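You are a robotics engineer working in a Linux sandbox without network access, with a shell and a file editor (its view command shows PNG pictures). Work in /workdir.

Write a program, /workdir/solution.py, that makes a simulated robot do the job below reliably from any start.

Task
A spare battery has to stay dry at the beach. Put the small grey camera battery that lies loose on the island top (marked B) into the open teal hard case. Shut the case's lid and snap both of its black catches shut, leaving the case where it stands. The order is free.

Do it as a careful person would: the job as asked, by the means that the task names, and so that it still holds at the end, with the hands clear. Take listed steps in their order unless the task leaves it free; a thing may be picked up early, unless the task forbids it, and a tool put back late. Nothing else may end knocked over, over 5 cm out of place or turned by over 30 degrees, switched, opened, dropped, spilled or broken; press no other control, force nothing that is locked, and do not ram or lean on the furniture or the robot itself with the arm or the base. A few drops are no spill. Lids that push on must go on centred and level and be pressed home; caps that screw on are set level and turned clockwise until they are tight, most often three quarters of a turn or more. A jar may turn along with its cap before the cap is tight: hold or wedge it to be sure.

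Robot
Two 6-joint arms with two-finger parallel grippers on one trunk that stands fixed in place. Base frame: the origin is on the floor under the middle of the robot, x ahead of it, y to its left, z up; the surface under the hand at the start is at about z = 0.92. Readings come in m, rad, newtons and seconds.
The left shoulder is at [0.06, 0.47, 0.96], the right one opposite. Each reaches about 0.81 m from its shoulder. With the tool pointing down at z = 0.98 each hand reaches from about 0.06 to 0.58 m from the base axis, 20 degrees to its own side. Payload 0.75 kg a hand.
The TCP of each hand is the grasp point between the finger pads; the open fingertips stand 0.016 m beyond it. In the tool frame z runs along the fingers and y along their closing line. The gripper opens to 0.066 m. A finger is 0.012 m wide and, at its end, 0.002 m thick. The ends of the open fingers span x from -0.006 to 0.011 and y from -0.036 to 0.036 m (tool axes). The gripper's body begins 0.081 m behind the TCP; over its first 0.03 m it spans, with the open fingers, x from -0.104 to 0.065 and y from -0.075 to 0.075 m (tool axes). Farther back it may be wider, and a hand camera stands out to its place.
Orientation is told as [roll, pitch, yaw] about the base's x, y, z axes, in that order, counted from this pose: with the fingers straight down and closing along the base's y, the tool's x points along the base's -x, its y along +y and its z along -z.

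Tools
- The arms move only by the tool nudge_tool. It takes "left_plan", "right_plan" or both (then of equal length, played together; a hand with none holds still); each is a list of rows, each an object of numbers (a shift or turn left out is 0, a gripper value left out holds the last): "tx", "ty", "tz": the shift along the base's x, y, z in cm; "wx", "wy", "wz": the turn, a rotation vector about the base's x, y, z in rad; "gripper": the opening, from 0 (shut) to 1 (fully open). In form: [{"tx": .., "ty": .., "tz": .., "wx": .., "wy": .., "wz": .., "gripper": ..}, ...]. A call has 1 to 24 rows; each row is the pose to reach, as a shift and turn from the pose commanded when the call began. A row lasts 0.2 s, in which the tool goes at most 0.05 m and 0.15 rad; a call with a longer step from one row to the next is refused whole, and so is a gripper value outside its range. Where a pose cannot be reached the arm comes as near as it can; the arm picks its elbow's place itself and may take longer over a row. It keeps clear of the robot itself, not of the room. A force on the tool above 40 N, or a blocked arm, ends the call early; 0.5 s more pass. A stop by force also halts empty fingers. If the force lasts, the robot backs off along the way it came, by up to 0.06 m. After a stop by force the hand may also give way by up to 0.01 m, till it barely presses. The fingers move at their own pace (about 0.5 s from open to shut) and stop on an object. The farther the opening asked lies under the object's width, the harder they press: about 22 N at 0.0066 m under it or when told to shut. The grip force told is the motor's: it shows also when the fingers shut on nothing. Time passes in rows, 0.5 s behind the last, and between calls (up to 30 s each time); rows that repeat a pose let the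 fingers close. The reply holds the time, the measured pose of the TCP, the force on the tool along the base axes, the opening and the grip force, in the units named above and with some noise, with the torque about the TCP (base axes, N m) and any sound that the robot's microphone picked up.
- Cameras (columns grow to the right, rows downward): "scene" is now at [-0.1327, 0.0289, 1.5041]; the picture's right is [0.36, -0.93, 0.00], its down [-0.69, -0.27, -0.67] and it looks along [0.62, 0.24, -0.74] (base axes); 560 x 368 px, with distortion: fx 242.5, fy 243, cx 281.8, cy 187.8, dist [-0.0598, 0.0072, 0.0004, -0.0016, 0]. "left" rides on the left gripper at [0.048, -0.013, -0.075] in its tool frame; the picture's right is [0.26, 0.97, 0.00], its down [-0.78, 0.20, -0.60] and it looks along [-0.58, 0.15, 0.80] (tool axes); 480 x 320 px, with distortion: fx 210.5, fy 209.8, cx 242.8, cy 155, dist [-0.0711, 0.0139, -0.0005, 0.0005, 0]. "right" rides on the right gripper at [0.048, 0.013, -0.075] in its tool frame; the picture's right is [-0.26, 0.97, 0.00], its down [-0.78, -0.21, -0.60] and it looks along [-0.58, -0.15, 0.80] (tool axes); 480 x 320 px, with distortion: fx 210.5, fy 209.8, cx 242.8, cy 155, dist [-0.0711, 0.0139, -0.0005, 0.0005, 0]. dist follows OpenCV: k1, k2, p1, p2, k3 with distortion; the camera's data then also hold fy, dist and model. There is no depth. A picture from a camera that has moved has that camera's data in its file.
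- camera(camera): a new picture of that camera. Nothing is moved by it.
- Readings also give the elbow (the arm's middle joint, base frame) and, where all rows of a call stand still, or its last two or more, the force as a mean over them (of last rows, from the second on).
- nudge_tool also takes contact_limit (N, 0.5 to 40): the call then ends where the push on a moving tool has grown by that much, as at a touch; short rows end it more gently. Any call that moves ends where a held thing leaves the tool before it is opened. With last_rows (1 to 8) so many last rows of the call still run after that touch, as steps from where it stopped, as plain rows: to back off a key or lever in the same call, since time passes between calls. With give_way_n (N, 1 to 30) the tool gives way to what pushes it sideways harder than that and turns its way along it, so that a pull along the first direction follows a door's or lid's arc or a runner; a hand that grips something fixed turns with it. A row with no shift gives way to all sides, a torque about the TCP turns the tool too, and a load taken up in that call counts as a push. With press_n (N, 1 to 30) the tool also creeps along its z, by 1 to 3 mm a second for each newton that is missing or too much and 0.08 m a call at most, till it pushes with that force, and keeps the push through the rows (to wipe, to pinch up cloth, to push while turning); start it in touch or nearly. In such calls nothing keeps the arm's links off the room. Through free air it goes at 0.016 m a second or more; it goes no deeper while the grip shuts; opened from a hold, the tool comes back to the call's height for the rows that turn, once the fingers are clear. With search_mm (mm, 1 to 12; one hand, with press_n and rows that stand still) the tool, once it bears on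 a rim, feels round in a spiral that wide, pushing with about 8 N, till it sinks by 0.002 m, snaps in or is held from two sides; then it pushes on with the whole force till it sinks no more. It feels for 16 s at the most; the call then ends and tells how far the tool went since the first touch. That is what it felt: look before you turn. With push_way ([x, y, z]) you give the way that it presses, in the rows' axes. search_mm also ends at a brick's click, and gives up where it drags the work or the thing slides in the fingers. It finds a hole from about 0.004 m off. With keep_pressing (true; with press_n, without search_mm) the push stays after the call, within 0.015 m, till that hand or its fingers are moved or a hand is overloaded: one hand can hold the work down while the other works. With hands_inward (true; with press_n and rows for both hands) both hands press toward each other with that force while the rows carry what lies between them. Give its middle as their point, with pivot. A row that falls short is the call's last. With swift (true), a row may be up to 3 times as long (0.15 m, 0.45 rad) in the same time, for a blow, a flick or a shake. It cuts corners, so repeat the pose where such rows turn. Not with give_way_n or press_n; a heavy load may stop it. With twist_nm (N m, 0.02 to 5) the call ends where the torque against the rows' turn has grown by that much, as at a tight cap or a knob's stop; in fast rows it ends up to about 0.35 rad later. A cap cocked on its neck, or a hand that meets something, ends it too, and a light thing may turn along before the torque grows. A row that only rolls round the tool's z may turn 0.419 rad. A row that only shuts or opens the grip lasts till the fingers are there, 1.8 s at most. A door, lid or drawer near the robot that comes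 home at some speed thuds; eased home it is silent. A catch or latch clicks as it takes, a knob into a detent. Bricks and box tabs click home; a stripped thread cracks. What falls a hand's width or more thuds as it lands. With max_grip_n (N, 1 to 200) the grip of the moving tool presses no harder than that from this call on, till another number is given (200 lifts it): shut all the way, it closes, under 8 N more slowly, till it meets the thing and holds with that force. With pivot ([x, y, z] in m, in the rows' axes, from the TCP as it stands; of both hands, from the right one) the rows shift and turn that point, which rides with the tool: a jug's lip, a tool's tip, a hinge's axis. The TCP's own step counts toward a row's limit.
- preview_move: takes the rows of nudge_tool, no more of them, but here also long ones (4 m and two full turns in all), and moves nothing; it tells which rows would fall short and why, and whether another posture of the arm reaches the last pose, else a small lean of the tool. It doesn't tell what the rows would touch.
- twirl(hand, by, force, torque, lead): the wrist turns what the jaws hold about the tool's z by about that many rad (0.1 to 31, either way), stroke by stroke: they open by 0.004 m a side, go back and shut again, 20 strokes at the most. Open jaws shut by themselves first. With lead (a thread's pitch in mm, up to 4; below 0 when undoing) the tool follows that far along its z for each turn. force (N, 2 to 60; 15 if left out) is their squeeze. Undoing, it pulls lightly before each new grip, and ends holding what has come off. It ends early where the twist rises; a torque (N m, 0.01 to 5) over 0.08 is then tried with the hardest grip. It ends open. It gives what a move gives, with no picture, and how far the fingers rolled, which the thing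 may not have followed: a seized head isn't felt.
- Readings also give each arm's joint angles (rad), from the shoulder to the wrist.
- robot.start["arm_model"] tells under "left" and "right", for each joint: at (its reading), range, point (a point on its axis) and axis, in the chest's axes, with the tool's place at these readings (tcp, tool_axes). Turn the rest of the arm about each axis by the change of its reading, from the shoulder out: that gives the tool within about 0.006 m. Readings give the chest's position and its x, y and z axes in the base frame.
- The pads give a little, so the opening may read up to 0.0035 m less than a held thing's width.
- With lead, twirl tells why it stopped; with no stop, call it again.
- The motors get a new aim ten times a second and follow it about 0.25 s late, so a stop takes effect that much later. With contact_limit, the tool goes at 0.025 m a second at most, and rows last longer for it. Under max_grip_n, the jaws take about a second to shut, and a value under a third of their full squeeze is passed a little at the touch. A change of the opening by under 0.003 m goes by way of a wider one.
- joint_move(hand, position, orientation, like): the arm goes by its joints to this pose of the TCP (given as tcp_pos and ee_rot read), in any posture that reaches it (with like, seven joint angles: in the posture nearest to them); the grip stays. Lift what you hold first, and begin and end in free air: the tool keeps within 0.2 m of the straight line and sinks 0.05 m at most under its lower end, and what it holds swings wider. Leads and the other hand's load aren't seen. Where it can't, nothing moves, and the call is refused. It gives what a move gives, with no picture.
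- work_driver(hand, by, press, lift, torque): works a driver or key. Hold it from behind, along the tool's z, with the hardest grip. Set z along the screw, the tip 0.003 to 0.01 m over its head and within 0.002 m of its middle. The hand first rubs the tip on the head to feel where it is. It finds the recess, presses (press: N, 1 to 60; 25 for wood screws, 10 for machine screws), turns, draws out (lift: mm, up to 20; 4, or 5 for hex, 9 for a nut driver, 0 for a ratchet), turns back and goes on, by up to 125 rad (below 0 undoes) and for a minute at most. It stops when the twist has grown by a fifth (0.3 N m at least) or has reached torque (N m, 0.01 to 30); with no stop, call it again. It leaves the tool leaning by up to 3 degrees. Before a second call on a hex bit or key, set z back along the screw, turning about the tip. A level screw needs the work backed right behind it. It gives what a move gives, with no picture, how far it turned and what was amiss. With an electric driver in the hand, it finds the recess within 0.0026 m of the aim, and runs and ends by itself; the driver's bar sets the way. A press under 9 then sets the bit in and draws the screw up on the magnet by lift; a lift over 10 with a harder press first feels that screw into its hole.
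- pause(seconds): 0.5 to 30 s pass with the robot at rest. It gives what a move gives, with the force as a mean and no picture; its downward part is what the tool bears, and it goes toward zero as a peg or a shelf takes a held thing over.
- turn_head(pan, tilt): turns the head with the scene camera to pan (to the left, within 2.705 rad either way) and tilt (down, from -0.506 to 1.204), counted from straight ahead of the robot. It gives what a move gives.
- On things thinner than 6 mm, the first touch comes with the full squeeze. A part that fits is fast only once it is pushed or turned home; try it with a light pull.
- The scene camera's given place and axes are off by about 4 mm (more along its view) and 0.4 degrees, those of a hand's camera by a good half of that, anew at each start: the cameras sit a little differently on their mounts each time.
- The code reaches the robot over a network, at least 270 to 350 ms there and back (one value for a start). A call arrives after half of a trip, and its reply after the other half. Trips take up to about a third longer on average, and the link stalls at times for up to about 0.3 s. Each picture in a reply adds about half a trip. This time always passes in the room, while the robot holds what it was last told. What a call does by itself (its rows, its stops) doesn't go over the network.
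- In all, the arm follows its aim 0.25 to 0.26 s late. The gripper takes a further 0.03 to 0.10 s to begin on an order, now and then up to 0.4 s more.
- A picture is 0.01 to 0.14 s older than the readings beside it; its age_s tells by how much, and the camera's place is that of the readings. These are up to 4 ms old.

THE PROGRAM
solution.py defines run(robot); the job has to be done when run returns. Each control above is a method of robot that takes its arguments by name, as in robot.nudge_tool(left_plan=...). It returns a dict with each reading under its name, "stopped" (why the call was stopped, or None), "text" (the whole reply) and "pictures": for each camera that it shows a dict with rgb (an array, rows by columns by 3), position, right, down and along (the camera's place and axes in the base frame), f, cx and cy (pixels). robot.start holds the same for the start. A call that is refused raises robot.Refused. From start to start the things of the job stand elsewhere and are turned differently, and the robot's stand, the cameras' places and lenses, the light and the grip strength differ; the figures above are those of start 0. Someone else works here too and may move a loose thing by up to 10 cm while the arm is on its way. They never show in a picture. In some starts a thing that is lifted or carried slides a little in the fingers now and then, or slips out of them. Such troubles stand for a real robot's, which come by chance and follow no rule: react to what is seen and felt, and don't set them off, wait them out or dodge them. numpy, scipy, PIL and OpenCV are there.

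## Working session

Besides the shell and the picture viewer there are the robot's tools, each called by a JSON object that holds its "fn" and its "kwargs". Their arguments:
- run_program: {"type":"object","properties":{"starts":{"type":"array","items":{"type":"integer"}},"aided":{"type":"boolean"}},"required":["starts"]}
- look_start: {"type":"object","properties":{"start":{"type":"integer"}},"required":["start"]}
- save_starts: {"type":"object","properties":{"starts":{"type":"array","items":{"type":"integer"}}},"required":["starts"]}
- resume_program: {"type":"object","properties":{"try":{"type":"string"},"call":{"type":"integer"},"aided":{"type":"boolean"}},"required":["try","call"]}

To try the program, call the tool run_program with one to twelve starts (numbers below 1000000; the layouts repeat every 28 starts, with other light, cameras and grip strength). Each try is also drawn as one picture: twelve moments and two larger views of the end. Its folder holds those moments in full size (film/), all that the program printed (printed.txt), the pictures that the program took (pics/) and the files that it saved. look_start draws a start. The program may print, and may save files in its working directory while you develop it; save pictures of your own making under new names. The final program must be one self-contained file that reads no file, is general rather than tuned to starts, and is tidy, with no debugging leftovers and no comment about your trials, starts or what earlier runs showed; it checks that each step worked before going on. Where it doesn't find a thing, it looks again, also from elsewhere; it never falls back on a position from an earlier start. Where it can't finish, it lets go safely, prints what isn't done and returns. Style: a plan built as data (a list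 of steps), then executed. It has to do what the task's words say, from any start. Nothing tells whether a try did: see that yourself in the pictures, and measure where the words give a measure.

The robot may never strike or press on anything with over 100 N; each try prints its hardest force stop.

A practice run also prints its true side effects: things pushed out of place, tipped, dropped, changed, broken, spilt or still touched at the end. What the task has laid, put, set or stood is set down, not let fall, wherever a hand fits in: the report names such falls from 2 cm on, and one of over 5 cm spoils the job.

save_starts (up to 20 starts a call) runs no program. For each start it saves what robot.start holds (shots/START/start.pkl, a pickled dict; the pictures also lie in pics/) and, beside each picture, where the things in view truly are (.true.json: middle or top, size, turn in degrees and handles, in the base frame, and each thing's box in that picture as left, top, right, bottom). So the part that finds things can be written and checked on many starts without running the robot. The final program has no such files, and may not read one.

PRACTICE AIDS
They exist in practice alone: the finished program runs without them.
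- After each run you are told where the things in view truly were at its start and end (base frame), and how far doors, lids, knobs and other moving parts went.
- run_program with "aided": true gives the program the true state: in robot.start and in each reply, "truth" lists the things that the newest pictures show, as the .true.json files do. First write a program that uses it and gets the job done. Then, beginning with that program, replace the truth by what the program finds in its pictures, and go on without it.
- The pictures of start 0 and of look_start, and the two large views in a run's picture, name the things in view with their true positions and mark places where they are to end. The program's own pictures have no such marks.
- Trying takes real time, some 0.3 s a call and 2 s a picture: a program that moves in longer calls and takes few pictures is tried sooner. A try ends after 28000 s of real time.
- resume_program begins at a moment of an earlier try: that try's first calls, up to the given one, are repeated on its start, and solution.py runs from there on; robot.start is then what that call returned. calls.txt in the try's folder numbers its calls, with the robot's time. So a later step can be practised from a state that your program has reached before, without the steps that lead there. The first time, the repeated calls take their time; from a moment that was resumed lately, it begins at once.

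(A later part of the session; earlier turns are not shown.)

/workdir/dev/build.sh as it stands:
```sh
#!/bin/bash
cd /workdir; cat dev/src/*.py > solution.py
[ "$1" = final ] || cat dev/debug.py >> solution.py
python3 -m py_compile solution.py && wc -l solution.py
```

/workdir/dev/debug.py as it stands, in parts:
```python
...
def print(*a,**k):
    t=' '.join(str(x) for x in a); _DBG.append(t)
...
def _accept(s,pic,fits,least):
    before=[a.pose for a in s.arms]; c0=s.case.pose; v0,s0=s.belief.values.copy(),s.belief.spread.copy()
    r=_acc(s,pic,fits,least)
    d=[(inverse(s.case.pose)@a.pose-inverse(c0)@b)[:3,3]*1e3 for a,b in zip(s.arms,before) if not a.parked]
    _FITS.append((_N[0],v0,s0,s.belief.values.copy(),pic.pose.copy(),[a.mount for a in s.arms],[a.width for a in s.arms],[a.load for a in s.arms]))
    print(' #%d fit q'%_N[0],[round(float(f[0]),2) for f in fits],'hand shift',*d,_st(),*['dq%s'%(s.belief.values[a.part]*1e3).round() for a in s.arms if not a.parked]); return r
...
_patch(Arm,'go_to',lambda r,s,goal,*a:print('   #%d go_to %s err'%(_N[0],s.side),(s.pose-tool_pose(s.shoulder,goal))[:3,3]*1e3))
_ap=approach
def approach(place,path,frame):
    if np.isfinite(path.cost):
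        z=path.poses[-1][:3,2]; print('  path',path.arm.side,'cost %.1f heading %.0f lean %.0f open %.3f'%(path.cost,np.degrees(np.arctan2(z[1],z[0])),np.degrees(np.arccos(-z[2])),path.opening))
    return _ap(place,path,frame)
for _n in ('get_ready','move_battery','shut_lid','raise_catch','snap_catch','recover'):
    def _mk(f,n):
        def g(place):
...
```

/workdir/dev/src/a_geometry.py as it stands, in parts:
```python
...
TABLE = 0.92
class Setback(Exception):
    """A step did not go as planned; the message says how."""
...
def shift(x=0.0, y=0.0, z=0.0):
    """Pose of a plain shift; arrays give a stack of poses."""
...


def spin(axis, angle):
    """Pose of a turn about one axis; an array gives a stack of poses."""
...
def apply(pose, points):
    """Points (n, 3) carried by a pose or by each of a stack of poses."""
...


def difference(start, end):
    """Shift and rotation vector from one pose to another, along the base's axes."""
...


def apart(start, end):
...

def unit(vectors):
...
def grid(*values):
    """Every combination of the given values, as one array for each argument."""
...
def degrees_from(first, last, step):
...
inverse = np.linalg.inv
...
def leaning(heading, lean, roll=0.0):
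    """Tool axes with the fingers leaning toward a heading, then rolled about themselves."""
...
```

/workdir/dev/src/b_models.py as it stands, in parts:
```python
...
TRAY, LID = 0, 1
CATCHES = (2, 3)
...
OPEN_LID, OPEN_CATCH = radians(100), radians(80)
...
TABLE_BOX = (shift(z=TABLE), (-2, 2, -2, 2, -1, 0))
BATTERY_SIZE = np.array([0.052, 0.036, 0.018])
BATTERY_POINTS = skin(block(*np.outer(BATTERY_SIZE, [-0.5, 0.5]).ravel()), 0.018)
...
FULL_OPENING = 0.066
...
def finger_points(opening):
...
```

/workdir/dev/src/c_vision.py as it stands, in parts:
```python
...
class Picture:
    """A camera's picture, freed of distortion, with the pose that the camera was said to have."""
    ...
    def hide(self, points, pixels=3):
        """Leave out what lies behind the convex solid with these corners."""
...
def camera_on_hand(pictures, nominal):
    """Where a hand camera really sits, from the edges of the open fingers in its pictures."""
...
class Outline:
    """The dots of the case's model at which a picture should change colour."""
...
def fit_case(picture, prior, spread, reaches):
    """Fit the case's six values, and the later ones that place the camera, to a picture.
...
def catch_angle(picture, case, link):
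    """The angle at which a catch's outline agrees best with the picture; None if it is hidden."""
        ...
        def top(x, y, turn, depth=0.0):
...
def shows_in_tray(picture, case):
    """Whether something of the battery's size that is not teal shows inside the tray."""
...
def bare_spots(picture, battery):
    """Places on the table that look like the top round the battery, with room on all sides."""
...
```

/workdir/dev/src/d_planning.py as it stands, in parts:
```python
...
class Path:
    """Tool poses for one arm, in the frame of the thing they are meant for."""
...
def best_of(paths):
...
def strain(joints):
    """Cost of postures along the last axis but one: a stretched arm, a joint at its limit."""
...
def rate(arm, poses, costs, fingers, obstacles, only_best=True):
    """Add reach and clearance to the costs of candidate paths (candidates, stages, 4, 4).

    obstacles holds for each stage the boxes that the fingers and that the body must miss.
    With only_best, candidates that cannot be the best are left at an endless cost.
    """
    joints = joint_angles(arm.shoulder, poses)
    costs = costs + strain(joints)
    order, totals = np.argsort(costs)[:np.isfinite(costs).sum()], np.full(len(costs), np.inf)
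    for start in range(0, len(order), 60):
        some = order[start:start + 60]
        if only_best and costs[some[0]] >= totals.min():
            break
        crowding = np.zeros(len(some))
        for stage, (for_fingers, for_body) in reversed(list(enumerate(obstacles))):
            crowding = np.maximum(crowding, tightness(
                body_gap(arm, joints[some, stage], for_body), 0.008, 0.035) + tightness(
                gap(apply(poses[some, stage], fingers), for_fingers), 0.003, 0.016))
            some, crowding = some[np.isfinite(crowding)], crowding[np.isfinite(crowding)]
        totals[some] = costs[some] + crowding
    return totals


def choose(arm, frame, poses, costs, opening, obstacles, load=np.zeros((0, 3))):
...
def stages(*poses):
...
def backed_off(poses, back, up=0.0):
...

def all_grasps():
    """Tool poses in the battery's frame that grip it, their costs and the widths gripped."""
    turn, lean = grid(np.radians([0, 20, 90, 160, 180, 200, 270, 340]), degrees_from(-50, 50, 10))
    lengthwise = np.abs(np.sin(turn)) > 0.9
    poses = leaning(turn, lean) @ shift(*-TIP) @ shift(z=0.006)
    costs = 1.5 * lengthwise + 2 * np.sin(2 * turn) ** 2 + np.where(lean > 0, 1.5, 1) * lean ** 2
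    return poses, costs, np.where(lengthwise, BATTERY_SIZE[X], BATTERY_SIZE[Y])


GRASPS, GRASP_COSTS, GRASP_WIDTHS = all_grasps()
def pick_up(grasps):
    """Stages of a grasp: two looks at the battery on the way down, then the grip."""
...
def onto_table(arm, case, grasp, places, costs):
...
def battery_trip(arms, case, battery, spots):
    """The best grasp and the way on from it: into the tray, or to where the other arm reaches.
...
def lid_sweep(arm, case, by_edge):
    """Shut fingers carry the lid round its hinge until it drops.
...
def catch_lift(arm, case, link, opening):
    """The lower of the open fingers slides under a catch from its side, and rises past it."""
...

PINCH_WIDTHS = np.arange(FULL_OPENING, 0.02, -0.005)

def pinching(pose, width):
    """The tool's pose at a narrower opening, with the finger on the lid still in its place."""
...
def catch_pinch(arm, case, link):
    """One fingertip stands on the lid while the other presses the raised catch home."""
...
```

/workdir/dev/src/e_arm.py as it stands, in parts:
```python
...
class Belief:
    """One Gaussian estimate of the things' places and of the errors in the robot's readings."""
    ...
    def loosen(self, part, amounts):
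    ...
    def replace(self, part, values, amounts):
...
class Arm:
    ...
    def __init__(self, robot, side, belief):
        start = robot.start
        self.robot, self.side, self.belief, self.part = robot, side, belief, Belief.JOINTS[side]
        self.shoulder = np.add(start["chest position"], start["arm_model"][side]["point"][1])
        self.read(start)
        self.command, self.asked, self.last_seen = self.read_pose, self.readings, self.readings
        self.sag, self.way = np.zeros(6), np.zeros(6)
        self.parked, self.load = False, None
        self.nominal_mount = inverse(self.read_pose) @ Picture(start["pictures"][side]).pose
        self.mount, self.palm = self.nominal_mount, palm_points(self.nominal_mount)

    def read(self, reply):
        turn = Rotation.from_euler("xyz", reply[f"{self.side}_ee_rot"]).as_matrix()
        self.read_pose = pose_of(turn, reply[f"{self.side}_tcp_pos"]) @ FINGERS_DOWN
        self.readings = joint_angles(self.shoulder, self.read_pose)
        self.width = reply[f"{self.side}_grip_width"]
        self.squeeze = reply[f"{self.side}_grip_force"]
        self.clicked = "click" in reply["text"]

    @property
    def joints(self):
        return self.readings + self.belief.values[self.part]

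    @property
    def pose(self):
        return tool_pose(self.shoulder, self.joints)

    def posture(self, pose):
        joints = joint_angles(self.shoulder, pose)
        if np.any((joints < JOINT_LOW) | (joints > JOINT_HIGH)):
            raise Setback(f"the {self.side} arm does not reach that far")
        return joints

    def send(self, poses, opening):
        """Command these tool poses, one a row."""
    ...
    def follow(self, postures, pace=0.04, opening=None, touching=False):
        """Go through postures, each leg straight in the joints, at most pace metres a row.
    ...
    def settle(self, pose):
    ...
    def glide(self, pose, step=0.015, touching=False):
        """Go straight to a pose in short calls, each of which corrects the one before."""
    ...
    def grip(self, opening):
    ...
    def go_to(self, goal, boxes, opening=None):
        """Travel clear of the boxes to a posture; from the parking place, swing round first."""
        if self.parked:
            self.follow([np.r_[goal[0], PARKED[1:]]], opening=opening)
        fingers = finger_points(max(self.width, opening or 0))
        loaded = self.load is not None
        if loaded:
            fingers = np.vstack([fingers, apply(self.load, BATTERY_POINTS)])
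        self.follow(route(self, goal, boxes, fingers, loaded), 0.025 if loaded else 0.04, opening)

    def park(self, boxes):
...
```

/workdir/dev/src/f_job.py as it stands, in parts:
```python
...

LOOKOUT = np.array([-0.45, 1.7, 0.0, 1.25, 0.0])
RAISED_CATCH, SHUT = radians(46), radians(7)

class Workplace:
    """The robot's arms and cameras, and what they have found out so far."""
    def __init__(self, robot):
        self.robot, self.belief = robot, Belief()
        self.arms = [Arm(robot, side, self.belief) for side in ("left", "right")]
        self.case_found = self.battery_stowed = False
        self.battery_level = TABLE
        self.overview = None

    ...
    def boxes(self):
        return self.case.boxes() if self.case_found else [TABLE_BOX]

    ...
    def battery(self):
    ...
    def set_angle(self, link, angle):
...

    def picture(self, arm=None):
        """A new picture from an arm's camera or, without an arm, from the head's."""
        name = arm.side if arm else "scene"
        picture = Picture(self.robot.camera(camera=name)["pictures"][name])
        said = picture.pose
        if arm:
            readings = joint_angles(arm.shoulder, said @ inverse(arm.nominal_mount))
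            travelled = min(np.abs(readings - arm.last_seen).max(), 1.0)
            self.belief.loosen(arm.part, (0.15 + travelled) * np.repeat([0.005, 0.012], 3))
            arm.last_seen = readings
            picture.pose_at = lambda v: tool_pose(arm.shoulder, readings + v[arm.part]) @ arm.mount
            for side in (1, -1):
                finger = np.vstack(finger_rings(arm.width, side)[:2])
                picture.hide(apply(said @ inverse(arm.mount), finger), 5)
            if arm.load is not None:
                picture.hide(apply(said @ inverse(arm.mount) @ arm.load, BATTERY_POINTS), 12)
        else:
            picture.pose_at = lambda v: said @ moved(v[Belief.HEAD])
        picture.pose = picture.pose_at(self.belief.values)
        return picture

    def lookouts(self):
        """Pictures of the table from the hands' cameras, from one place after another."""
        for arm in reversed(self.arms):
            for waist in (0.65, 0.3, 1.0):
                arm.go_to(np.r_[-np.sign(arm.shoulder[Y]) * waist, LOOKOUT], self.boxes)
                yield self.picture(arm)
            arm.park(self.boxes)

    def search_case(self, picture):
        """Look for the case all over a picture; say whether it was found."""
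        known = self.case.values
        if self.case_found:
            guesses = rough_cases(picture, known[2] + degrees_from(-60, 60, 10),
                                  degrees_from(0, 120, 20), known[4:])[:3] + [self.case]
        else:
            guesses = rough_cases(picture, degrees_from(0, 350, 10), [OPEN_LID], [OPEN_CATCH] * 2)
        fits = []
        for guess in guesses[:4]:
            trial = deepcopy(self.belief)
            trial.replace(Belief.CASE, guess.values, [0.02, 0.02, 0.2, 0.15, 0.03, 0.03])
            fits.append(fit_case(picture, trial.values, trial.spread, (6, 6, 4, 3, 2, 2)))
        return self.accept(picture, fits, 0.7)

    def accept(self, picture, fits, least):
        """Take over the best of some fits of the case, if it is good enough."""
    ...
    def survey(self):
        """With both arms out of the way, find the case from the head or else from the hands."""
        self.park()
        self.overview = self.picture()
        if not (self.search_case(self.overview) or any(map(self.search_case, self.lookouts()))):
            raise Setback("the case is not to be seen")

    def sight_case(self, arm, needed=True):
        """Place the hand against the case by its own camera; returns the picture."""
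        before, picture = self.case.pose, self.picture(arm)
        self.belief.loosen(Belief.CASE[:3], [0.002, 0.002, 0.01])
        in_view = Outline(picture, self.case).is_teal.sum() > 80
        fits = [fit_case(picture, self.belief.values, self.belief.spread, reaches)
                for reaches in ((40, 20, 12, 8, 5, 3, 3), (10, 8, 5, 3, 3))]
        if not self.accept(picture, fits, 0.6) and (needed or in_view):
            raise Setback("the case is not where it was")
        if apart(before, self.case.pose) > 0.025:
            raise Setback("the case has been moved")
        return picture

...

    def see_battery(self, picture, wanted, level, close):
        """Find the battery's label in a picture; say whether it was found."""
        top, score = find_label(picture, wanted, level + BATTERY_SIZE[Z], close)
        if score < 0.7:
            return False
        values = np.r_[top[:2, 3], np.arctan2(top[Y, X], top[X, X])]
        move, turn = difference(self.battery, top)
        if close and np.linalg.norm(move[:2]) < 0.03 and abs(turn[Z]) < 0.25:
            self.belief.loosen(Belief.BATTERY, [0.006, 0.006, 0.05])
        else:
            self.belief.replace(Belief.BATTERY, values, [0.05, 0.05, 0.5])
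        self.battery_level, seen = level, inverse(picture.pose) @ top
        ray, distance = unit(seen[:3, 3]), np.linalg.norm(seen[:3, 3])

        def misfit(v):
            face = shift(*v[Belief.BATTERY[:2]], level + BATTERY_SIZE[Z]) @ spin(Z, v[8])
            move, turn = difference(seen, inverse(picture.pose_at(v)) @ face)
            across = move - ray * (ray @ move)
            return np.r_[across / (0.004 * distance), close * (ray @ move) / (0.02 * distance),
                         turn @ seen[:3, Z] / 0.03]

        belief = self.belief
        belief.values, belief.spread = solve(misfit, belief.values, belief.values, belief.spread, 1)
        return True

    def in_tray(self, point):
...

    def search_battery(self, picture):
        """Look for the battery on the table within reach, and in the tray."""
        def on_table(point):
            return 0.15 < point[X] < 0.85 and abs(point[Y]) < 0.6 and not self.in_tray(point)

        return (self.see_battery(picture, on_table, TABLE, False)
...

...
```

View /workdir/dev/m.png

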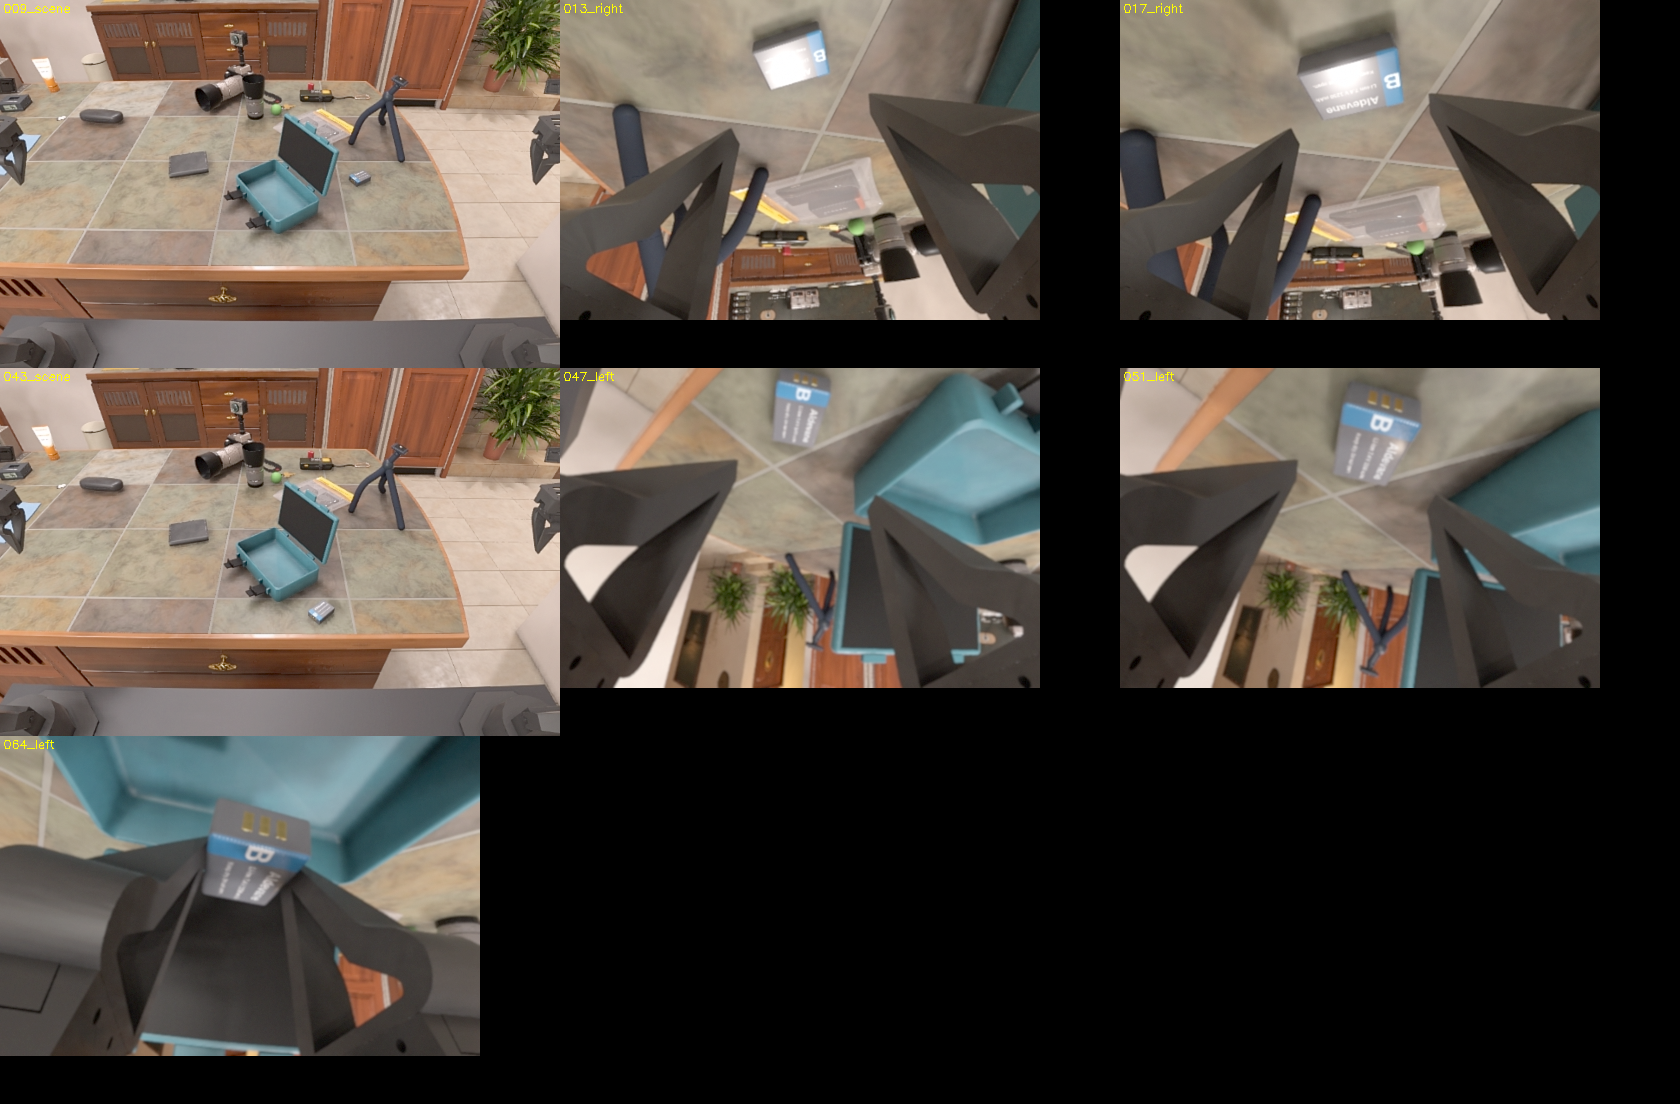

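```bash
cd /workdir; python3 - <<'E'
import re
def sub(path,a,b,count=1):
    s=open(path).read(); assert a in s,(path,a); open(path,'w').write(s.replace(a,b,count))
D='dev/src/d_planning.py'; F='dev/src/f_job.py'; Ar='dev/src/e_arm.py'
sub(D,'''    obstacles holds for each stage the boxes that the fingers and that the body must miss.
''','''    obstacles holds for each stage the boxes that the fingers and that the body must miss.
    A path costs more where the arm has begun one before, so that a new try goes another way.
''')
sub(D,'''    costs = costs + strain(joints)
''','''    costs = costs + strain(joints) + sum(
        np.exp(-np.sum((joints[:, 0] - posture) ** 2, axis=-1) / 0.06) for posture in arm.tried)
''')
sub(D,'''def all_grasps():''','''def look_down(arm, point, boxes):
    """The hand's camera sees a point of the table past the fingertips."""
    heading, lean, distance = grid(degrees_from(-90, 90, 15), degrees_from(0, 50, 10), [0.2, 0.28])
    poses = stages(leaning(heading, lean) @ shift(0.2 * distance, 0, -distance))
    return choose(arm, shift(*point), poses, 2 * lean ** 2, FULL_OPENING, [(boxes, boxes)])


def all_grasps():''')
sub(D,'PINCH_WIDTHS = np.arange(FULL_OPENING, 0.02, -0.005)','PINCH_WIDTHS = np.arange(FULL_OPENING, 0.025, -0.005)')
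sub(Ar,'''        self.parked, self.load = False, None
''','''        self.parked, self.grasp, self.tried = False, None, []
''')
sub(Ar,'''    def posture(self, pose):''','''    @property
    def load(self):
        """The corners of the held battery in the tool frame; none if the hand is empty."""
        if self.grasp is None:
            return np.zeros((0, 3))
        return apply(inverse(GRASPS[self.grasp]), BATTERY_POINTS)

    def posture(self, pose):''')
sub(Ar,'''        self.clicked = "click" in reply["text"]
''','''        self.clicked = "click" in reply["text"]
        if self.width < 0.012:
            self.grasp = None
''')
sub(Ar,'''        fingers = finger_points(max(self.width, opening or 0))
        loaded = self.load is not None
        if loaded:
            fingers = np.vstack([fingers, apply(self.load, BATTERY_POINTS)])
''','''        fingers = np.vstack([finger_points(max(self.width, opening or 0)), self.load])
        loaded = self.grasp is not None
''')
s=open(F).read()
head=s[:s.index('    def lookouts(self)')]
head=head.replace('''LOOKOUT = np.array([-0.45, 1.7, 0.0, 1.25, 0.0])
''','''LOOKOUT_POINTS = [(x, y, TABLE) for y in (-0.1, 0.12, -0.3, 0.34) for x in (0.55, 0.36)]
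''').replace('self.case_found = self.battery_stowed = False','self.case_found = self.battery_gripped = self.battery_stowed = False')
head=head.replace('return self.case.boxes() if self.case_found else [TABLE_BOX]','return self.case.boxes() if self.case_found else [(shift(z=TABLE + 0.2), TABLE_BOX[1])]')
head=head.replace('''            if arm.load is not None:
                picture.hide(apply(said @ inverse(arm.mount) @ arm.load, BATTERY_POINTS), 12)
''','''            if arm.grasp is not None:
                picture.hide(apply(said @ inverse(arm.mount), arm.load), 12)
''')
head=head.replace('''    def picture(self, arm=None):''','''    def approach(self, path, frame):
        """Bring the path's arm, with the other one parked, to the first pose of the path."""
        if not np.isfinite(path.cost):
            raise Setback("neither arm can get at it")
        arm = path.arm
        self.park(but=arm)
        arm.tried.append(arm.posture(frame @ path.poses[0]))
        arm.go_to(arm.tried[-1], self.boxes, path.opening if arm.grasp is None else None)
        return arm

    def picture(self, arm=None):''')
mid=s[s.index('    def search_case(self, picture)'):s.index('    def sight_case(self, arm')]
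mid=mid.replace('''        if not (self.search_case(self.overview) or any(map(self.search_case, self.lookouts()))):
''','''        if not (self.search_case(self.overview)
                or any(map(self.search_case, self.lookouts(LOOKOUT_POINTS)))):
''')
see=s[s.index('    def see_battery(self'):s.index('    def search_battery(self')]
see=see.replace('''        if score < 0.7:
            return False
        values = np.r_[top[:2, 3], np.arctan2(top[Y, X], top[X, X])]
        move, turn = difference(self.battery, top)
        if close and np.linalg.norm(move[:2]) < 0.03 and abs(turn[Z]) < 0.25:
            self.belief.loosen(Belief.BATTERY, [0.006, 0.006, 0.05])
        else:
            self.belief.replace(Belief.BATTERY, values, [0.05, 0.05, 0.5])
''','''        if top is None:
            return False
        move, turn = difference(self.battery, top)
        expected = close and np.linalg.norm(move[:2]) < 0.03 and abs(turn[Z]) < 0.25
        if score < (0.55 if expected else 0.7):
            return False
        if expected:
            self.belief.loosen(Belief.BATTERY, [0.006, 0.006, 0.05])
        else:
            values = np.r_[top[:2, 3], np.arctan2(top[Y, X], top[X, X])]
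            self.belief.replace(Belief.BATTERY, values, [0.05, 0.05, 0.5])
''')
new=head+'''    def lookouts(self, points):
        """Pictures from the hands' cameras, looking down on one point after another."""
        for point in points:
            path = best_of(look_down(arm, point, self.boxes) for arm in self.arms)
            if np.isfinite(path.cost):
                yield self.picture(self.approach(path, shift(*point)))

'''+mid+'''    def match_case(self, picture):
        """Fit the case near its known place in a hand camera's picture; say whether it fits."""
        self.belief.loosen(Belief.CASE[:3], [0.002, 0.002, 0.01])
        fits = [fit_case(picture, self.belief.values, self.belief.spread, reaches)
                for reaches in ((40, 20, 12, 8, 5, 3, 3), (10, 8, 5, 3, 3))]
        return self.accept(picture, fits, 0.6)

    def sight_case(self, arm, needed=True):
        """Place the hand against the case by its own camera; returns the picture."""
        before, picture = self.case.pose, self.picture(arm)
        in_view = Outline(picture, self.case).is_teal.sum() > 80
        if not self.match_case(picture) and (needed or in_view):
            raise Setback("the case is not where it was")
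        if apart(before, self.case.pose) > 0.025:
            raise Setback("the case has been moved")
        return picture

    def sight_catch(self, arm, link, felt):
        """Read a catch's angle from a hand's camera; if it is hidden, go by what was felt."""
        angle = catch_angle(self.sight_case(arm), self.case, link)
        self.set_angle(link, felt if angle is None or abs(angle - felt) < radians(12) else angle)

'''+see+'''    def on_table(self, point):
        return 0.15 < point[X] < 0.85 and abs(point[Y]) < 0.6 and not self.in_tray(point)

    def find_battery(self):
        """Look for the battery from the head, then from the hands, first where the case hides it."""
        if self.see_battery(self.overview, self.on_table, TABLE, False):
            return
        tray = self.case.pose[:3, 3]
        hidden = tray + 0.2 * unit((tray - self.overview.pose[:3, 3]) * [1, 1, 0])
        for picture in self.lookouts([tray] * self.battery_gripped + [hidden] + LOOKOUT_POINTS):
            if self.match_case(picture) and self.battery_gripped:
                self.battery_stowed = shows_in_tray(picture, self.case)
            if self.battery_stowed or self.see_battery(picture, self.on_table, TABLE, False):
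                return
        raise Setback("the battery is not to be seen")

    def sight_battery(self, arm):
        """Place the hand against the battery by its own camera."""
        before = self.battery
        if not self.see_battery(self.picture(arm), lambda p: np.linalg.norm(p - before[:3, 3]) < .08,
                                self.battery_level, True):
            raise Setback("the battery is not where it was")
        move, turn = difference(before, self.battery)
        if np.linalg.norm(move) > 0.025 or abs(turn[Z]) > 0.25:
            raise Setback("the battery has been moved")


# ---------------------------------------------------------------------------- the steps

def get_ready(place):
    """Park the arms, learn where the hands' cameras sit, and find the case."""
    place.park()
    for arm in place.arms:
        pictures = [Picture(place.robot.start["pictures"][arm.side]), place.picture(arm)]
        arm.mount = camera_on_hand(pictures, arm.nominal_mount)
    place.robot.turn_head(pan=0.0, tilt=0.75)
    place.survey()


def check_hold(arm):
    if arm.grasp is None:
        raise Setback("the battery is not between the fingers")


def take_battery(place, arm, grasp):
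    _, near, gripping = poses = pick_up(GRASPS[grasp])
    place.approach(Path(arm, poses, FULL_OPENING, 0.0), place.battery)
    place.sight_battery(arm)
    arm.glide(place.battery @ near, step=0.04)
    place.sight_battery(arm)
    arm.settle(place.battery @ near)
    arm.glide(place.battery @ gripping, touching=True)
    arm.grasp, place.battery_gripped = grasp, True
    arm.grip(0.0)
    check_hold(arm)
    arm.glide(shift(z=0.03) @ arm.pose, step=0.04)
    check_hold(arm)


def set_battery_down(place, path, to_tray):
    arm = place.approach(path, place.case.pose if to_tray else np.eye(4))
    check_hold(arm)
    if to_tray:
        place.sight_case(arm, needed=False)
    above, _, down = (place.case.pose if to_tray else np.eye(4)) @ path.poses
    arm.settle(above)
    arm.glide(shift(z=0.012) @ down, step=0.02)
    check_hold(arm)
    arm.glide(shift(z=-0.003) @ down, step=0.02, touching=True)
    arm.grasp = None
    arm.grip(path.opening)
    arm.glide(above, step=0.025)
    arm.grip(FULL_OPENING)
    if to_tray:
        place.battery_stowed = shows_in_tray(place.sight_case(arm), place.case)


def move_battery(place):
    """Carry the battery into the tray or, first, to where the other arm can take it on."""
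    place.find_battery()
    if place.battery_stowed:
        return
    spots = bare_spots(place.overview, place.battery[:3, 3])
    farther = np.max([np.linalg.norm(spots - arm.shoulder, axis=1) for arm in place.arms], axis=0)
    grasp, path, to_tray = battery_trip(place.arms, place.case, place.battery,
                                        spots[np.argsort(farther)[:40]])
    if grasp is None:
        raise Setback("neither arm can get at the battery")
    take_battery(place, path.arm, grasp)
    set_battery_down(place, path, to_tray)
    place.survey()


def shut_lid(place):
    path = best_of(lid_sweep(arm, place.case, by_edge)
                   for arm in place.arms for by_edge in (False, True))
    arm = place.approach(path, place.case.pose)
    place.sight_case(arm, needed=False)
    _, ready, *sweep = place.case.pose @ path.poses
    arm.glide(ready, step=0.03)
    arm.settle(ready)
    arm.follow([arm.posture(pose) for pose in sweep], pace=0.008, touching=True)
    arm.glide(backed_off(sweep[-1], 0.04, 0.02), step=0.08)
    place.survey()


def close_in(place, path):
    """Come to a path's second pose, with a look at the case from its first and from there."""
    arm = place.approach(path, place.case.pose)
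    place.sight_case(arm)
    arm.glide(place.case.pose @ path.poses[1], step=0.03)
    place.sight_case(arm)
    arm.settle(place.case.pose @ path.poses[1])
    return arm


def raise_catch(place):
    paths = {link: best_of(catch_lift(arm, place.case, link, opening)
                           for arm in place.arms for opening in (0.045, FULL_OPENING))
             for link in CATCHES if place.case.angle(link) > RAISED_CATCH}
    link = min(paths, key=lambda link: paths[link].cost)
    arm = close_in(place, paths[link])
    far, _, under, _, risen = place.case.pose @ paths[link].poses
    arm.glide(under)
    arm.glide(risen, step=0.012)
    arm.glide(far, step=0.08)
    place.sight_catch(arm, link, felt=radians(22))


def snap_catch(place):
    link = min((link for link in CATCHES if place.case.angle(link) > SHUT), key=place.case.angle)
    path = best_of(catch_pinch(arm, place.case, link) for arm in place.arms)
    arm, (far, near, standing) = close_in(place, path), path.poses
    case = place.case.pose
    arm.glide(case @ shift(z=0.004) @ standing)
    for width in PINCH_WIDTHS:
        pressing = case @ shift(z=-0.008) @ pinching(standing, width)
        arm.follow([arm.posture(pressing)], 0.005, width, touching=True)
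        if (clicked := arm.clicked) or arm.squeeze > 12:
            break
    wider = min(arm.width + 0.012, FULL_OPENING)
    arm.follow([arm.posture(case @ pinching(near, wider))], 0.008, wider, touching=True)
    arm.follow([arm.posture(case @ far)], opening=FULL_OPENING)
    place.belief.loosen(Belief.CASE[:3], [0.005, 0.005, 0.03])
    place.sight_catch(arm, link, felt=0.0 if clicked else OPEN_CATCH)


def catches_within(angle, count):
    return lambda place: sum(place.case.angle(link) <= angle for link in CATCHES) >= count


def recover(place):
    """Put a held battery back, draw the hands away, and look at the table afresh."""
    for arm in place.arms:
        if arm.grasp is not None:
            places = place.battery @ shift(z=-BATTERY_SIZE[Z] / 2) @ spin(Z, degrees_from(0, 345, 15))
            set_battery_down(place, onto_table(arm, place.case, arm.grasp, places, np.zeros(24)), False)
        elif not arm.parked:
            arm.grip(min(arm.width + 0.012, FULL_OPENING))
            arm.glide(backed_off(arm.pose, 0.04, 0.01), step=0.08)
    place.survey()


# ---------------------------------------------------------------------------- the plan

@dataclass
class Step:
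    what: str
    do: callable
    is_done: callable
    tries: int = 5


def attempt(place, what, do):
    """Do something; say whether it went without a setback."""
    try:
        do(place)
    except (Setback, place.robot.Refused) as setback:
        print(f"Trying to {what}: {setback}.")
        return False
    return True


def run(robot):
    plan = [
        Step("find the case", get_ready, lambda place: place.case_found, 2),
        Step("put the battery into the case", move_battery, lambda place: place.battery_stowed, 10),
        Step("shut the lid", shut_lid, lambda place: place.case.angle(LID) < SHUT),
        Step("raise one catch", raise_catch, catches_within(RAISED_CATCH, 1)),
        Step("snap one catch shut", snap_catch, catches_within(SHUT, 1)),
        Step("raise the other catch", raise_catch, catches_within(RAISED_CATCH, 2)),
        Step("snap the other catch shut", snap_catch, catches_within(SHUT, 2)),
        Step("take the hands away", Workplace.park, lambda place: all(a.parked for a in place.arms))]
    place = Workplace(robot)
    while (left := [step for step in plan if not step.is_done(place)]) and left[0].tries:
        step = left[0]
        step.tries -= 1
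        if not attempt(place, step.what, step.do):
            any(attempt(place, "draw back", recover) for _ in range(3))
    if left:
        attempt(place, "take the hands away", Workplace.park)
    print("Not done: " + "; ".join(step.what for step in left) if left else "The job is done.")
'''
open(F,'w').write(new)
G='dev/debug.py'
s=open(G).read()
s=s.replace("[a.load for a in s.arms]","[None if a.grasp is None else inverse(GRASPS[a.grasp]) for a in s.arms]")
s=s.replace("_ap=approach\ndef approach(place,path,frame):","_ap=Workplace.approach\ndef _approach(place,path,frame):").replace("    return _ap(place,path,frame)\n","    return _ap(place,path,frame)\nWorkplace.approach=_approach\n")
open(G,'w').write(s)
E
dev/build.sh
```

```text
1537 solution.py
```

{"fn": "run_program", "kwargs": {"starts": [0,3,5,7,8,9,10,11], "aided": true}}

```text
start 0: the program ran to its end; ended at 217 s after 122 calls; force stops 0; side effects: none; picture: runs/015_start0/film.png
truly, at the start (base frame, m): camera battery middle [0.345, -0.074, 0.929], turned 77.0 degrees; hard case middle [0.549, 0.234, 0.945], turned 114.0 degrees; hard case lid middle [0.464, 0.197, 1.037], turned to 100.4 degrees (shut 0.0, open 120.0); left case catch middle [0.651, 0.219, 0.948], turned to 80.0 degrees (shut 0.0, open 80.0); right case catch middle [0.607, 0.32, 0.948], turned to 80.0 degrees (shut 0.0, open 80.0); tripod leg middle [0.64, -0.457, 0.95], turned to -0.0 degrees (shut -60.0, open 60.0); tripod leg middle [0.672, -0.442, 0.996], turned to -0.0 degrees (shut -60.0, open 60.0); tripod leg middle [0.705, -0.426, 1.042], turned to -0.0 degrees (shut -60.0, open 60.0); tripod head middle [0.722, -0.434, 1.132], turned to 12.0 degrees (shut -45.0, open 45.0);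 flexible tripod middle [0.73, -0.422, 1.096], turned -90.0 degrees
truly, at the end (base frame, m): hard case middle [0.551, 0.234, 0.945], turned 113.0 degrees; hard case lid middle [0.547, 0.233, 0.977], turned to -0.0 degrees (shut 0.0, open 120.0); left case catch middle [0.637, 0.212, 0.969], turned to 0.1 degrees (shut 0.0, open 80.0); right case catch middle [0.593, 0.312, 0.969], turned to 0.0 degrees (shut 0.0, open 80.0); wallet middle [0.6, 0.481, 0.929], turned -76.0 degrees; tripod leg middle [0.64, -0.457, 0.95], turned to -0.0 degrees (shut -60.0, open 60.0)
truly, parts that move: hard case lid turns from 0 (shut) to 120 (open) degrees: 100.4 at the start, -0 to 100.4 on the way, -0 at the end; left case catch turns from 0 (shut) to 80 (open) degrees: 80 at the start, 0.1 to 80 on the way, 0.1 at the end; right case catch turns from 0 (shut) to 80 (open) degrees: 80 at the start, 0 to 80 on the way, 0 at the end; tripod leg turns from -60 (shut) to 60 (open) degrees: -0 at the start, -0 to -0 on the way, -0 at the end; tripod leg turns from -60 (shut) to 60 (open) degrees: -0 at the start, -0 to -0 on the way, -0 at the end; tripod leg turns from -60 (shut) to 60 (open) degrees: -0 at the start, -0 to -0 on the way, -0 at the end; tripod head turns from -45 (shut) to 45 (open) degrees: 12 at the start, 12 to 12 on the way, 12 at the end; island top drawer slides from 0 (shut) to 380 (open) mm: 0 at the start, 0 to 0 on the way, 0 at the end
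#102    #102 big force left [34.4, -6.7, 10.1]
#122 The job is done.
#122 cpu 22

start 3: the program ran to its end; ended at 250 s after 137 calls; force stops 0; side effects: none; picture: runs/015_start3/film.png
truly, at the start (base frame, m): camera battery middle [0.433, -0.231, 0.929], turned -12.0 degrees; hard case middle [0.398, -0.041, 0.945], turned 106.0 degrees; hard case lid middle [0.309, -0.066, 1.037], turned to 100.4 degrees (shut 0.0, open 120.0); left case catch middle [0.497, -0.069, 0.948], turned to 80.0 degrees (shut 0.0, open 80.0); right case catch middle [0.467, 0.036, 0.948], turned to 80.0 degrees (shut 0.0, open 80.0); wallet middle [0.554, 0.19, 0.929], turned -76.0 degrees
truly, at the end (base frame, m): hard case middle [0.4, -0.041, 0.945], turned 106.0 degrees; hard case lid middle [0.396, -0.042, 0.977], turned to -0.0 degrees (shut 0.0, open 120.0); left case catch middle [0.482, -0.075, 0.969], turned to 0.0 degrees (shut 0.0, open 80.0); right case catch middle [0.453, 0.03, 0.969], turned to 0.0 degrees (shut 0.0, open 80.0)
truly, parts that move: hard case lid turns from 0 (shut) to 120 (open) degrees: 100.4 at the start, -0 to 100.4 on the way, -0 at the end; left case catch turns from 0 (shut) to 80 (open) degrees: 80 at the start, 0 to 80 on the way, 0 at the end; right case catch turns from 0 (shut) to 80 (open) degrees: 80 at the start, 0 to 80 on the way, 0 at the end; island top drawer slides from 0 (shut) to 380 (open) mm: 0 at the start, 0 to 0 on the way, 0 at the end; tripod leg turns from -60 (shut) to 60 (open) degrees: 0 at the start, 0 to 0 on the way, 0 at the end; tripod leg turns from -60 (shut) to 60 (open) degrees: -0 at the start, -0 to -0 on the way, -0 at the end; short lens zoom ring turns from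 0 (shut) to 80 (open) degrees: 0 at the start, 0 to 0 on the way, 0 at the end; tripod leg turns from -60 (shut) to 60 (open) degrees: 0 at the start, 0 to 0 on the way, 0 at the end
#137 The job is done.
#137 cpu 22

start 5: the program ran to its end; ended at 283 s after 157 calls; force stops 0; side effects: none; picture: runs/015_start5/film.png
truly, at the start (base frame, m): camera battery middle [0.603, -0.029, 0.929], turned 82.0 degrees; hard case middle [0.383, 0.118, 0.945], turned -125.0 degrees; hard case lid middle [0.459, 0.065, 1.037], turned to 100.4 degrees (shut 0.0, open 120.0); left case catch middle [0.342, 0.213, 0.948], turned to 80.0 degrees (shut 0.0, open 80.0); right case catch middle [0.279, 0.123, 0.948], turned to 80.0 degrees (shut 0.0, open 80.0); tripod leg middle [0.64, -0.457, 0.95], turned to -0.0 degrees (shut -60.0, open 60.0); tripod leg middle [0.672, -0.442, 0.996], turned to -0.0 degrees (shut -60.0, open 60.0); tripod leg middle [0.705, -0.426, 1.042], turned to -0.0 degrees (shut -60.0, open 60.0); tripod head middle [0.722, -0.434, 1.132], turned to 12.0 degrees (shut -45.0, open 45.0); flexible tripod middle [0.73, -0.422, 1.096], turned -90.0 degrees
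truly, at the end (base frame, m): hard case middle [0.386, 0.114, 0.945], turned -124.0 degrees; hard case lid middle [0.389, 0.111, 0.977], turned to -0.0 degrees (shut 0.0, open 120.0); left case catch middle [0.359, 0.199, 0.969], turned to 0.0 degrees (shut 0.0, open 80.0); right case catch middle [0.297, 0.108, 0.969], turned to 0.0 degrees (shut 0.0, open 80.0); wallet middle [0.6, 0.456, 0.929], turned -76.0 degrees; tripod leg middle [0.64, -0.457, 0.95], turned to -0.0 degrees (shut -60.0, open 60.0); tripod leg middle [0.672, -0.442, 0.996], turned to -0.0 degrees (shut -60.0, open 60.0)
truly, parts that move: hard case lid turns from 0 (shut) to 120 (open) degrees: 100.4 at the start, -0 to 101.1 on the way, -0 at the end; left case catch turns from 0 (shut) to 80 (open) degrees: 80 at the start, 0 to 80 on the way, 0 at the end; right case catch turns from 0 (shut) to 80 (open) degrees: 80 at the start, 0 to 80 on the way, 0 at the end; tripod leg turns from -60 (shut) to 60 (open) degrees: -0 at the start, -0 to -0 on the way, -0 at the end; tripod leg turns from -60 (shut) to 60 (open) degrees: -0 at the start, -0 to -0 on the way, -0 at the end; tripod leg turns from -60 (shut) to 60 (open) degrees: -0 at the start, -0 to -0 on the way, -0 at the end; tripod head turns from -45 (shut) to 45 (open) degrees: 12 at the start, 12 to 12 on the way, 12 at the end; island top drawer slides from 0 (shut) to 380 (open) mm: 0 at the start, 0 to 0 on the way, 0 at the end
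#157 The job is done.
#157 cpu 26

start 7: the program ran to its end; ended at 235 s after 142 calls; force stops 0; side effects: none; picture: runs/015_start7/film.png
truly, at the start (base frame, m): camera battery middle [0.57, 0.033, 0.929], turned -34.0 degrees; hard case middle [0.502, 0.197, 0.945], turned -155.0 degrees; hard case lid middle [0.542, 0.113, 1.037], turned to 100.4 degrees (shut 0.0, open 120.0); left case catch middle [0.514, 0.299, 0.948], turned to 80.0 degrees (shut 0.0, open 80.0); right case catch middle [0.415, 0.252, 0.948], turned to 80.0 degrees (shut 0.0, open 80.0)
truly, at the end (base frame, m): hard case middle [0.503, 0.197, 0.945], turned -155.0 degrees; hard case lid middle [0.505, 0.194, 0.977], turned to -0.0 degrees (shut 0.0, open 120.0); left case catch middle [0.524, 0.284, 0.969], turned to 0.0 degrees (shut 0.0, open 80.0); right case catch middle [0.424, 0.237, 0.969], turned to 0.0 degrees (shut 0.0, open 80.0)
truly, parts that move: hard case lid turns from 0 (shut) to 120 (open) degrees: 100.4 at the start, -0 to 100.4 on the way, -0 at the end; left case catch turns from 0 (shut) to 80 (open) degrees: 80 at the start, 0 to 80 on the way, 0 at the end; right case catch turns from 0 (shut) to 80 (open) degrees: 80 at the start, 0 to 80 on the way, 0 at the end; island top drawer slides from 0 (shut) to 380 (open) mm: 0 at the start, 0 to 0 on the way, 0 at the end; tripod leg turns from -60 (shut) to 60 (open) degrees: 0 at the start, 0 to 0 on the way, 0 at the end
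#142 The job is done.
#142 cpu 18

start 8: the program ran to its end; ended at 271 s after 146 calls; force stops 0; side effects: none; picture: runs/015_start8/film.png
truly, at the start (base frame, m): camera battery middle [0.43, -0.166, 0.929], turned 157.0 degrees; hard case middle [0.429, 0.059, 0.945], turned 168.0 degrees; hard case lid middle [0.41, -0.032, 1.037], turned to 100.4 degrees (shut 0.0, open 120.0); left case catch middle [0.501, 0.133, 0.948], turned to 80.0 degrees (shut 0.0, open 80.0); right case catch middle [0.394, 0.156, 0.948], turned to 80.0 degrees (shut 0.0, open 80.0); tripod leg middle [0.64, -0.557, 0.95], turned to -0.0 degrees (shut -60.0, open 60.0); tripod leg middle [0.672, -0.542, 0.996], turned to -0.0 degrees (shut -60.0, open 60.0); tripod leg middle [0.705, -0.526, 1.042], turned to -0.0 degrees (shut -60.0, open 60.0); tripod head middle [0.722, -0.534, 1.132], turned to 12.0 degrees (shut -45.0, open 45.0); wallet middle [0.6, 0.279, 0.929], turned -76.0 degrees; flexible tripod middle [0.73, -0.522, 1.096], turned -90.0 degrees; tripod leg middle [0.732, -0.485, 1.046], turned to -0.0 degrees (shut -60.0, open 60.0)
truly, at the end (base frame, m): hard case middle [0.432, 0.058, 0.945], turned 168.0 degrees; hard case lid middle [0.431, 0.054, 0.977], turned to -0.0 degrees (shut 0.0, open 120.0); left case catch middle [0.5, 0.114, 0.969], turned to 0.1 degrees (shut 0.0, open 80.0); right case catch middle [0.393, 0.138, 0.969], turned to 0.0 degrees (shut 0.0, open 80.0); tripod leg middle [0.64, -0.557, 0.95], turned to -0.0 degrees (shut -60.0, open 60.0); tripod leg middle [0.672, -0.542, 0.996], turned to -0.0 degrees (shut -60.0, open 60.0)
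truly, parts that move: hard case lid turns from 0 (shut) to 120 (open) degrees: 100.4 at the start, -0 to 100.4 on the way, -0 at the end; left case catch turns from 0 (shut) to 80 (open) degrees: 80 at the start, 0.1 to 80 on the way, 0.1 at the end; right case catch turns from 0 (shut) to 80 (open) degrees: 80 at the start, 0 to 80 on the way, 0 at the end; tripod leg turns from -60 (shut) to 60 (open) degrees: -0 at the start, -0 to -0 on the way, -0 at the end; tripod leg turns from -60 (shut) to 60 (open) degrees: -0 at the start, -0 to -0 on the way, -0 at the end; tripod leg turns from -60 (shut) to 60 (open) degrees: -0 at the start, -0 to -0 on the way, -0 at the end; tripod head turns from -45 (shut) to 45 (open) degrees: 12 at the start, 12 to 12 on the way, 12 at the end; tripod leg turns from -60 (shut) to 60 (open) degrees: -0 at the start, -0 to -0 on the way, -0 at the end
#146 The job is done.
#146 cpu 23

start 9: the program ran to its end; ended at 215 s after 128 calls; force stops 0; side effects: none; picture: runs/015_start9/film.png
truly, at the start (base frame, m): camera battery middle [0.621, -0.312, 0.929], turned 14.0 degrees; hard case middle [0.457, 0.016, 0.945], turned 4.0 degrees; hard case lid middle [0.451, 0.108, 1.037], turned to 100.4 degrees (shut 0.0, open 120.0); left case catch middle [0.409, -0.076, 0.948], turned to 80.0 degrees (shut 0.0, open 80.0); right case catch middle [0.519, -0.068, 0.948], turned to 80.0 degrees (shut 0.0, open 80.0)
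truly, at the end (base frame, m): hard case middle [0.458, 0.015, 0.945], turned 4.0 degrees; hard case lid middle [0.458, 0.019, 0.977], turned to -0.0 degrees (shut 0.0, open 120.0); left case catch middle [0.408, -0.059, 0.969], turned to 0.0 degrees (shut 0.0, open 80.0); right case catch middle [0.518, -0.051, 0.969], turned to 0.1 degrees (shut 0.0, open 80.0)
truly, parts that move: hard case lid turns from 0 (shut) to 120 (open) degrees: 100.4 at the start, -0 to 100.4 on the way, -0 at the end; left case catch turns from 0 (shut) to 80 (open) degrees: 80 at the start, 0 to 80 on the way, 0 at the end; right case catch turns from 0 (shut) to 80 (open) degrees: 80 at the start, 0.1 to 80 on the way, 0.1 at the end; tripod leg turns from -60 (shut) to 60 (open) degrees: 0 at the start, 0 to 0 on the way, 0 at the end; tripod leg turns from -60 (shut) to 60 (open) degrees: -0 at the start, -0 to -0 on the way, -0 at the end; tripod leg turns from -60 (shut) to 60 (open) degrees: -0 at the start, -0 to -0 on the way, -0 at the end; tripod leg turns from -60 (shut) to 60 (open) degrees: -0 at the start, -0 to -0 on the way, -0 at the end; tripod leg turns from -60 (shut) to 60 (open) degrees: -0 at the start, -0 to -0 on the way, -0 at the end
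#23    #23 big force right [24.9, 24.1, 8.1]
#24    #24 big force right [24.4, 21.8, 7.2]
#26    #26 big force right [23.8, 22.4, 7.0]
#128 The job is done.
#128 cpu 15

start 10: the program ran to its end; ended at 235 s after 128 calls; force stops 0; side effects: none; picture: runs/015_start10/film.png
truly, at the start (base frame, m): camera battery middle [0.518, -0.318, 0.929], turned 66.0 degrees; hard case middle [0.504, -0.08, 0.945], turned -63.0 degrees; hard case lid middle [0.586, -0.039, 1.037], turned to 100.4 degrees (shut 0.0, open 120.0); left case catch middle [0.4, -0.071, 0.948], turned to 80.0 degrees (shut 0.0, open 80.0); right case catch middle [0.45, -0.169, 0.948], turned to 80.0 degrees (shut 0.0, open 80.0); wallet middle [0.53, 0.19, 0.929], turned -76.0 degrees
truly, at the end (base frame, m): hard case middle [0.505, -0.078, 0.945], turned -63.0 degrees; hard case lid middle [0.508, -0.076, 0.977], turned to -0.0 degrees (shut 0.0, open 120.0); left case catch middle [0.417, -0.06, 0.969], turned to 0.0 degrees (shut 0.0, open 80.0); right case catch middle [0.467, -0.158, 0.969], turned to 0.0 degrees (shut 0.0, open 80.0)
truly, parts that move: hard case lid turns from 0 (shut) to 120 (open) degrees: 100.4 at the start, -0 to 100.4 on the way, -0 at the end; left case catch turns from 0 (shut) to 80 (open) degrees: 80 at the start, 0 to 80 on the way, 0 at the end; right case catch turns from 0 (shut) to 80 (open) degrees: 80 at the start, 0 to 80 on the way, 0 at the end; tripod leg turns from -60 (shut) to 60 (open) degrees: 0 at the start, 0 to 0 on the way, 0 at the end; tripod leg turns from -60 (shut) to 60 (open) degrees: -0 at the start, -0 to -0 on the way, -0 at the end; tripod leg turns from -60 (shut) to 60 (open) degrees: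 -0 at the start, -0 to -0 on the way, -0 at the end; tripod leg turns from -60 (shut) to 60 (open) degrees: -0 at the start, -0 to -0 on the way, -0 at the end; tripod leg turns from -60 (shut) to 60 (open) degrees: -0 at the start, -0 to -0 on the way, -0 at the end
#128 The job is done.
#128 cpu 14

start 11: the program ran to its end; ended at 262 s after 150 calls; force stops 0; side effects: none; picture: runs/015_start11/film.png
truly, at the start (base frame, m): camera battery middle [0.525, -0.139, 0.929], turned 144.0 degrees; hard case middle [0.422, 0.129, 0.945], turned 151.0 degrees; hard case lid middle [0.377, 0.048, 1.037], turned to 100.4 degrees (shut 0.0, open 120.0); left case catch middle [0.513, 0.179, 0.948], turned to 80.0 degrees (shut 0.0, open 80.0); right case catch middle [0.417, 0.233, 0.948], turned to 80.0 degrees (shut 0.0, open 80.0)
truly, at the end (base frame, m): hard case middle [0.423, 0.127, 0.945], turned 151.0 degrees; hard case lid middle [0.421, 0.123, 0.977], turned to -0.0 degrees (shut 0.0, open 120.0); left case catch middle [0.505, 0.161, 0.969], turned to 0.1 degrees (shut 0.0, open 80.0); right case catch middle [0.41, 0.215, 0.969], turned to 0.0 degrees (shut 0.0, open 80.0); wallet middle [0.6, 0.395, 0.929], turned -76.0 degrees
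truly, parts that move: hard case lid turns from 0 (shut) to 120 (open) degrees: 100.4 at the start, -0 to 100.4 on the way, -0 at the end; left case catch turns from 0 (shut) to 80 (open) degrees: 80 at the start, 0.1 to 80 on the way, 0.1 at the end; right case catch turns from 0 (shut) to 80 (open) degrees: 80 at the start, 0 to 80 on the way, 0 at the end; tripod leg turns from -60 (shut) to 60 (open) degrees: -0 at the start, -0 to -0 on the way, -0 at the end; tripod leg turns from -60 (shut) to 60 (open) degrees: -0 at the start, -0 to -0 on the way, -0 at the end; tripod leg turns from -60 (shut) to 60 (open) degrees: -0 at the start, -0 to -0 on the way, -0 at the end; tripod leg turns from -60 (shut) to 60 (open) degrees: -0 at the start, -0 to -0 on the way, -0 at the end; tripod leg turns from -60 (shut) to 60 (open) degrees: 0 at the start, 0 to 0 on the way, 0 at the end
#150 The job is done.
#150 cpu 20
```

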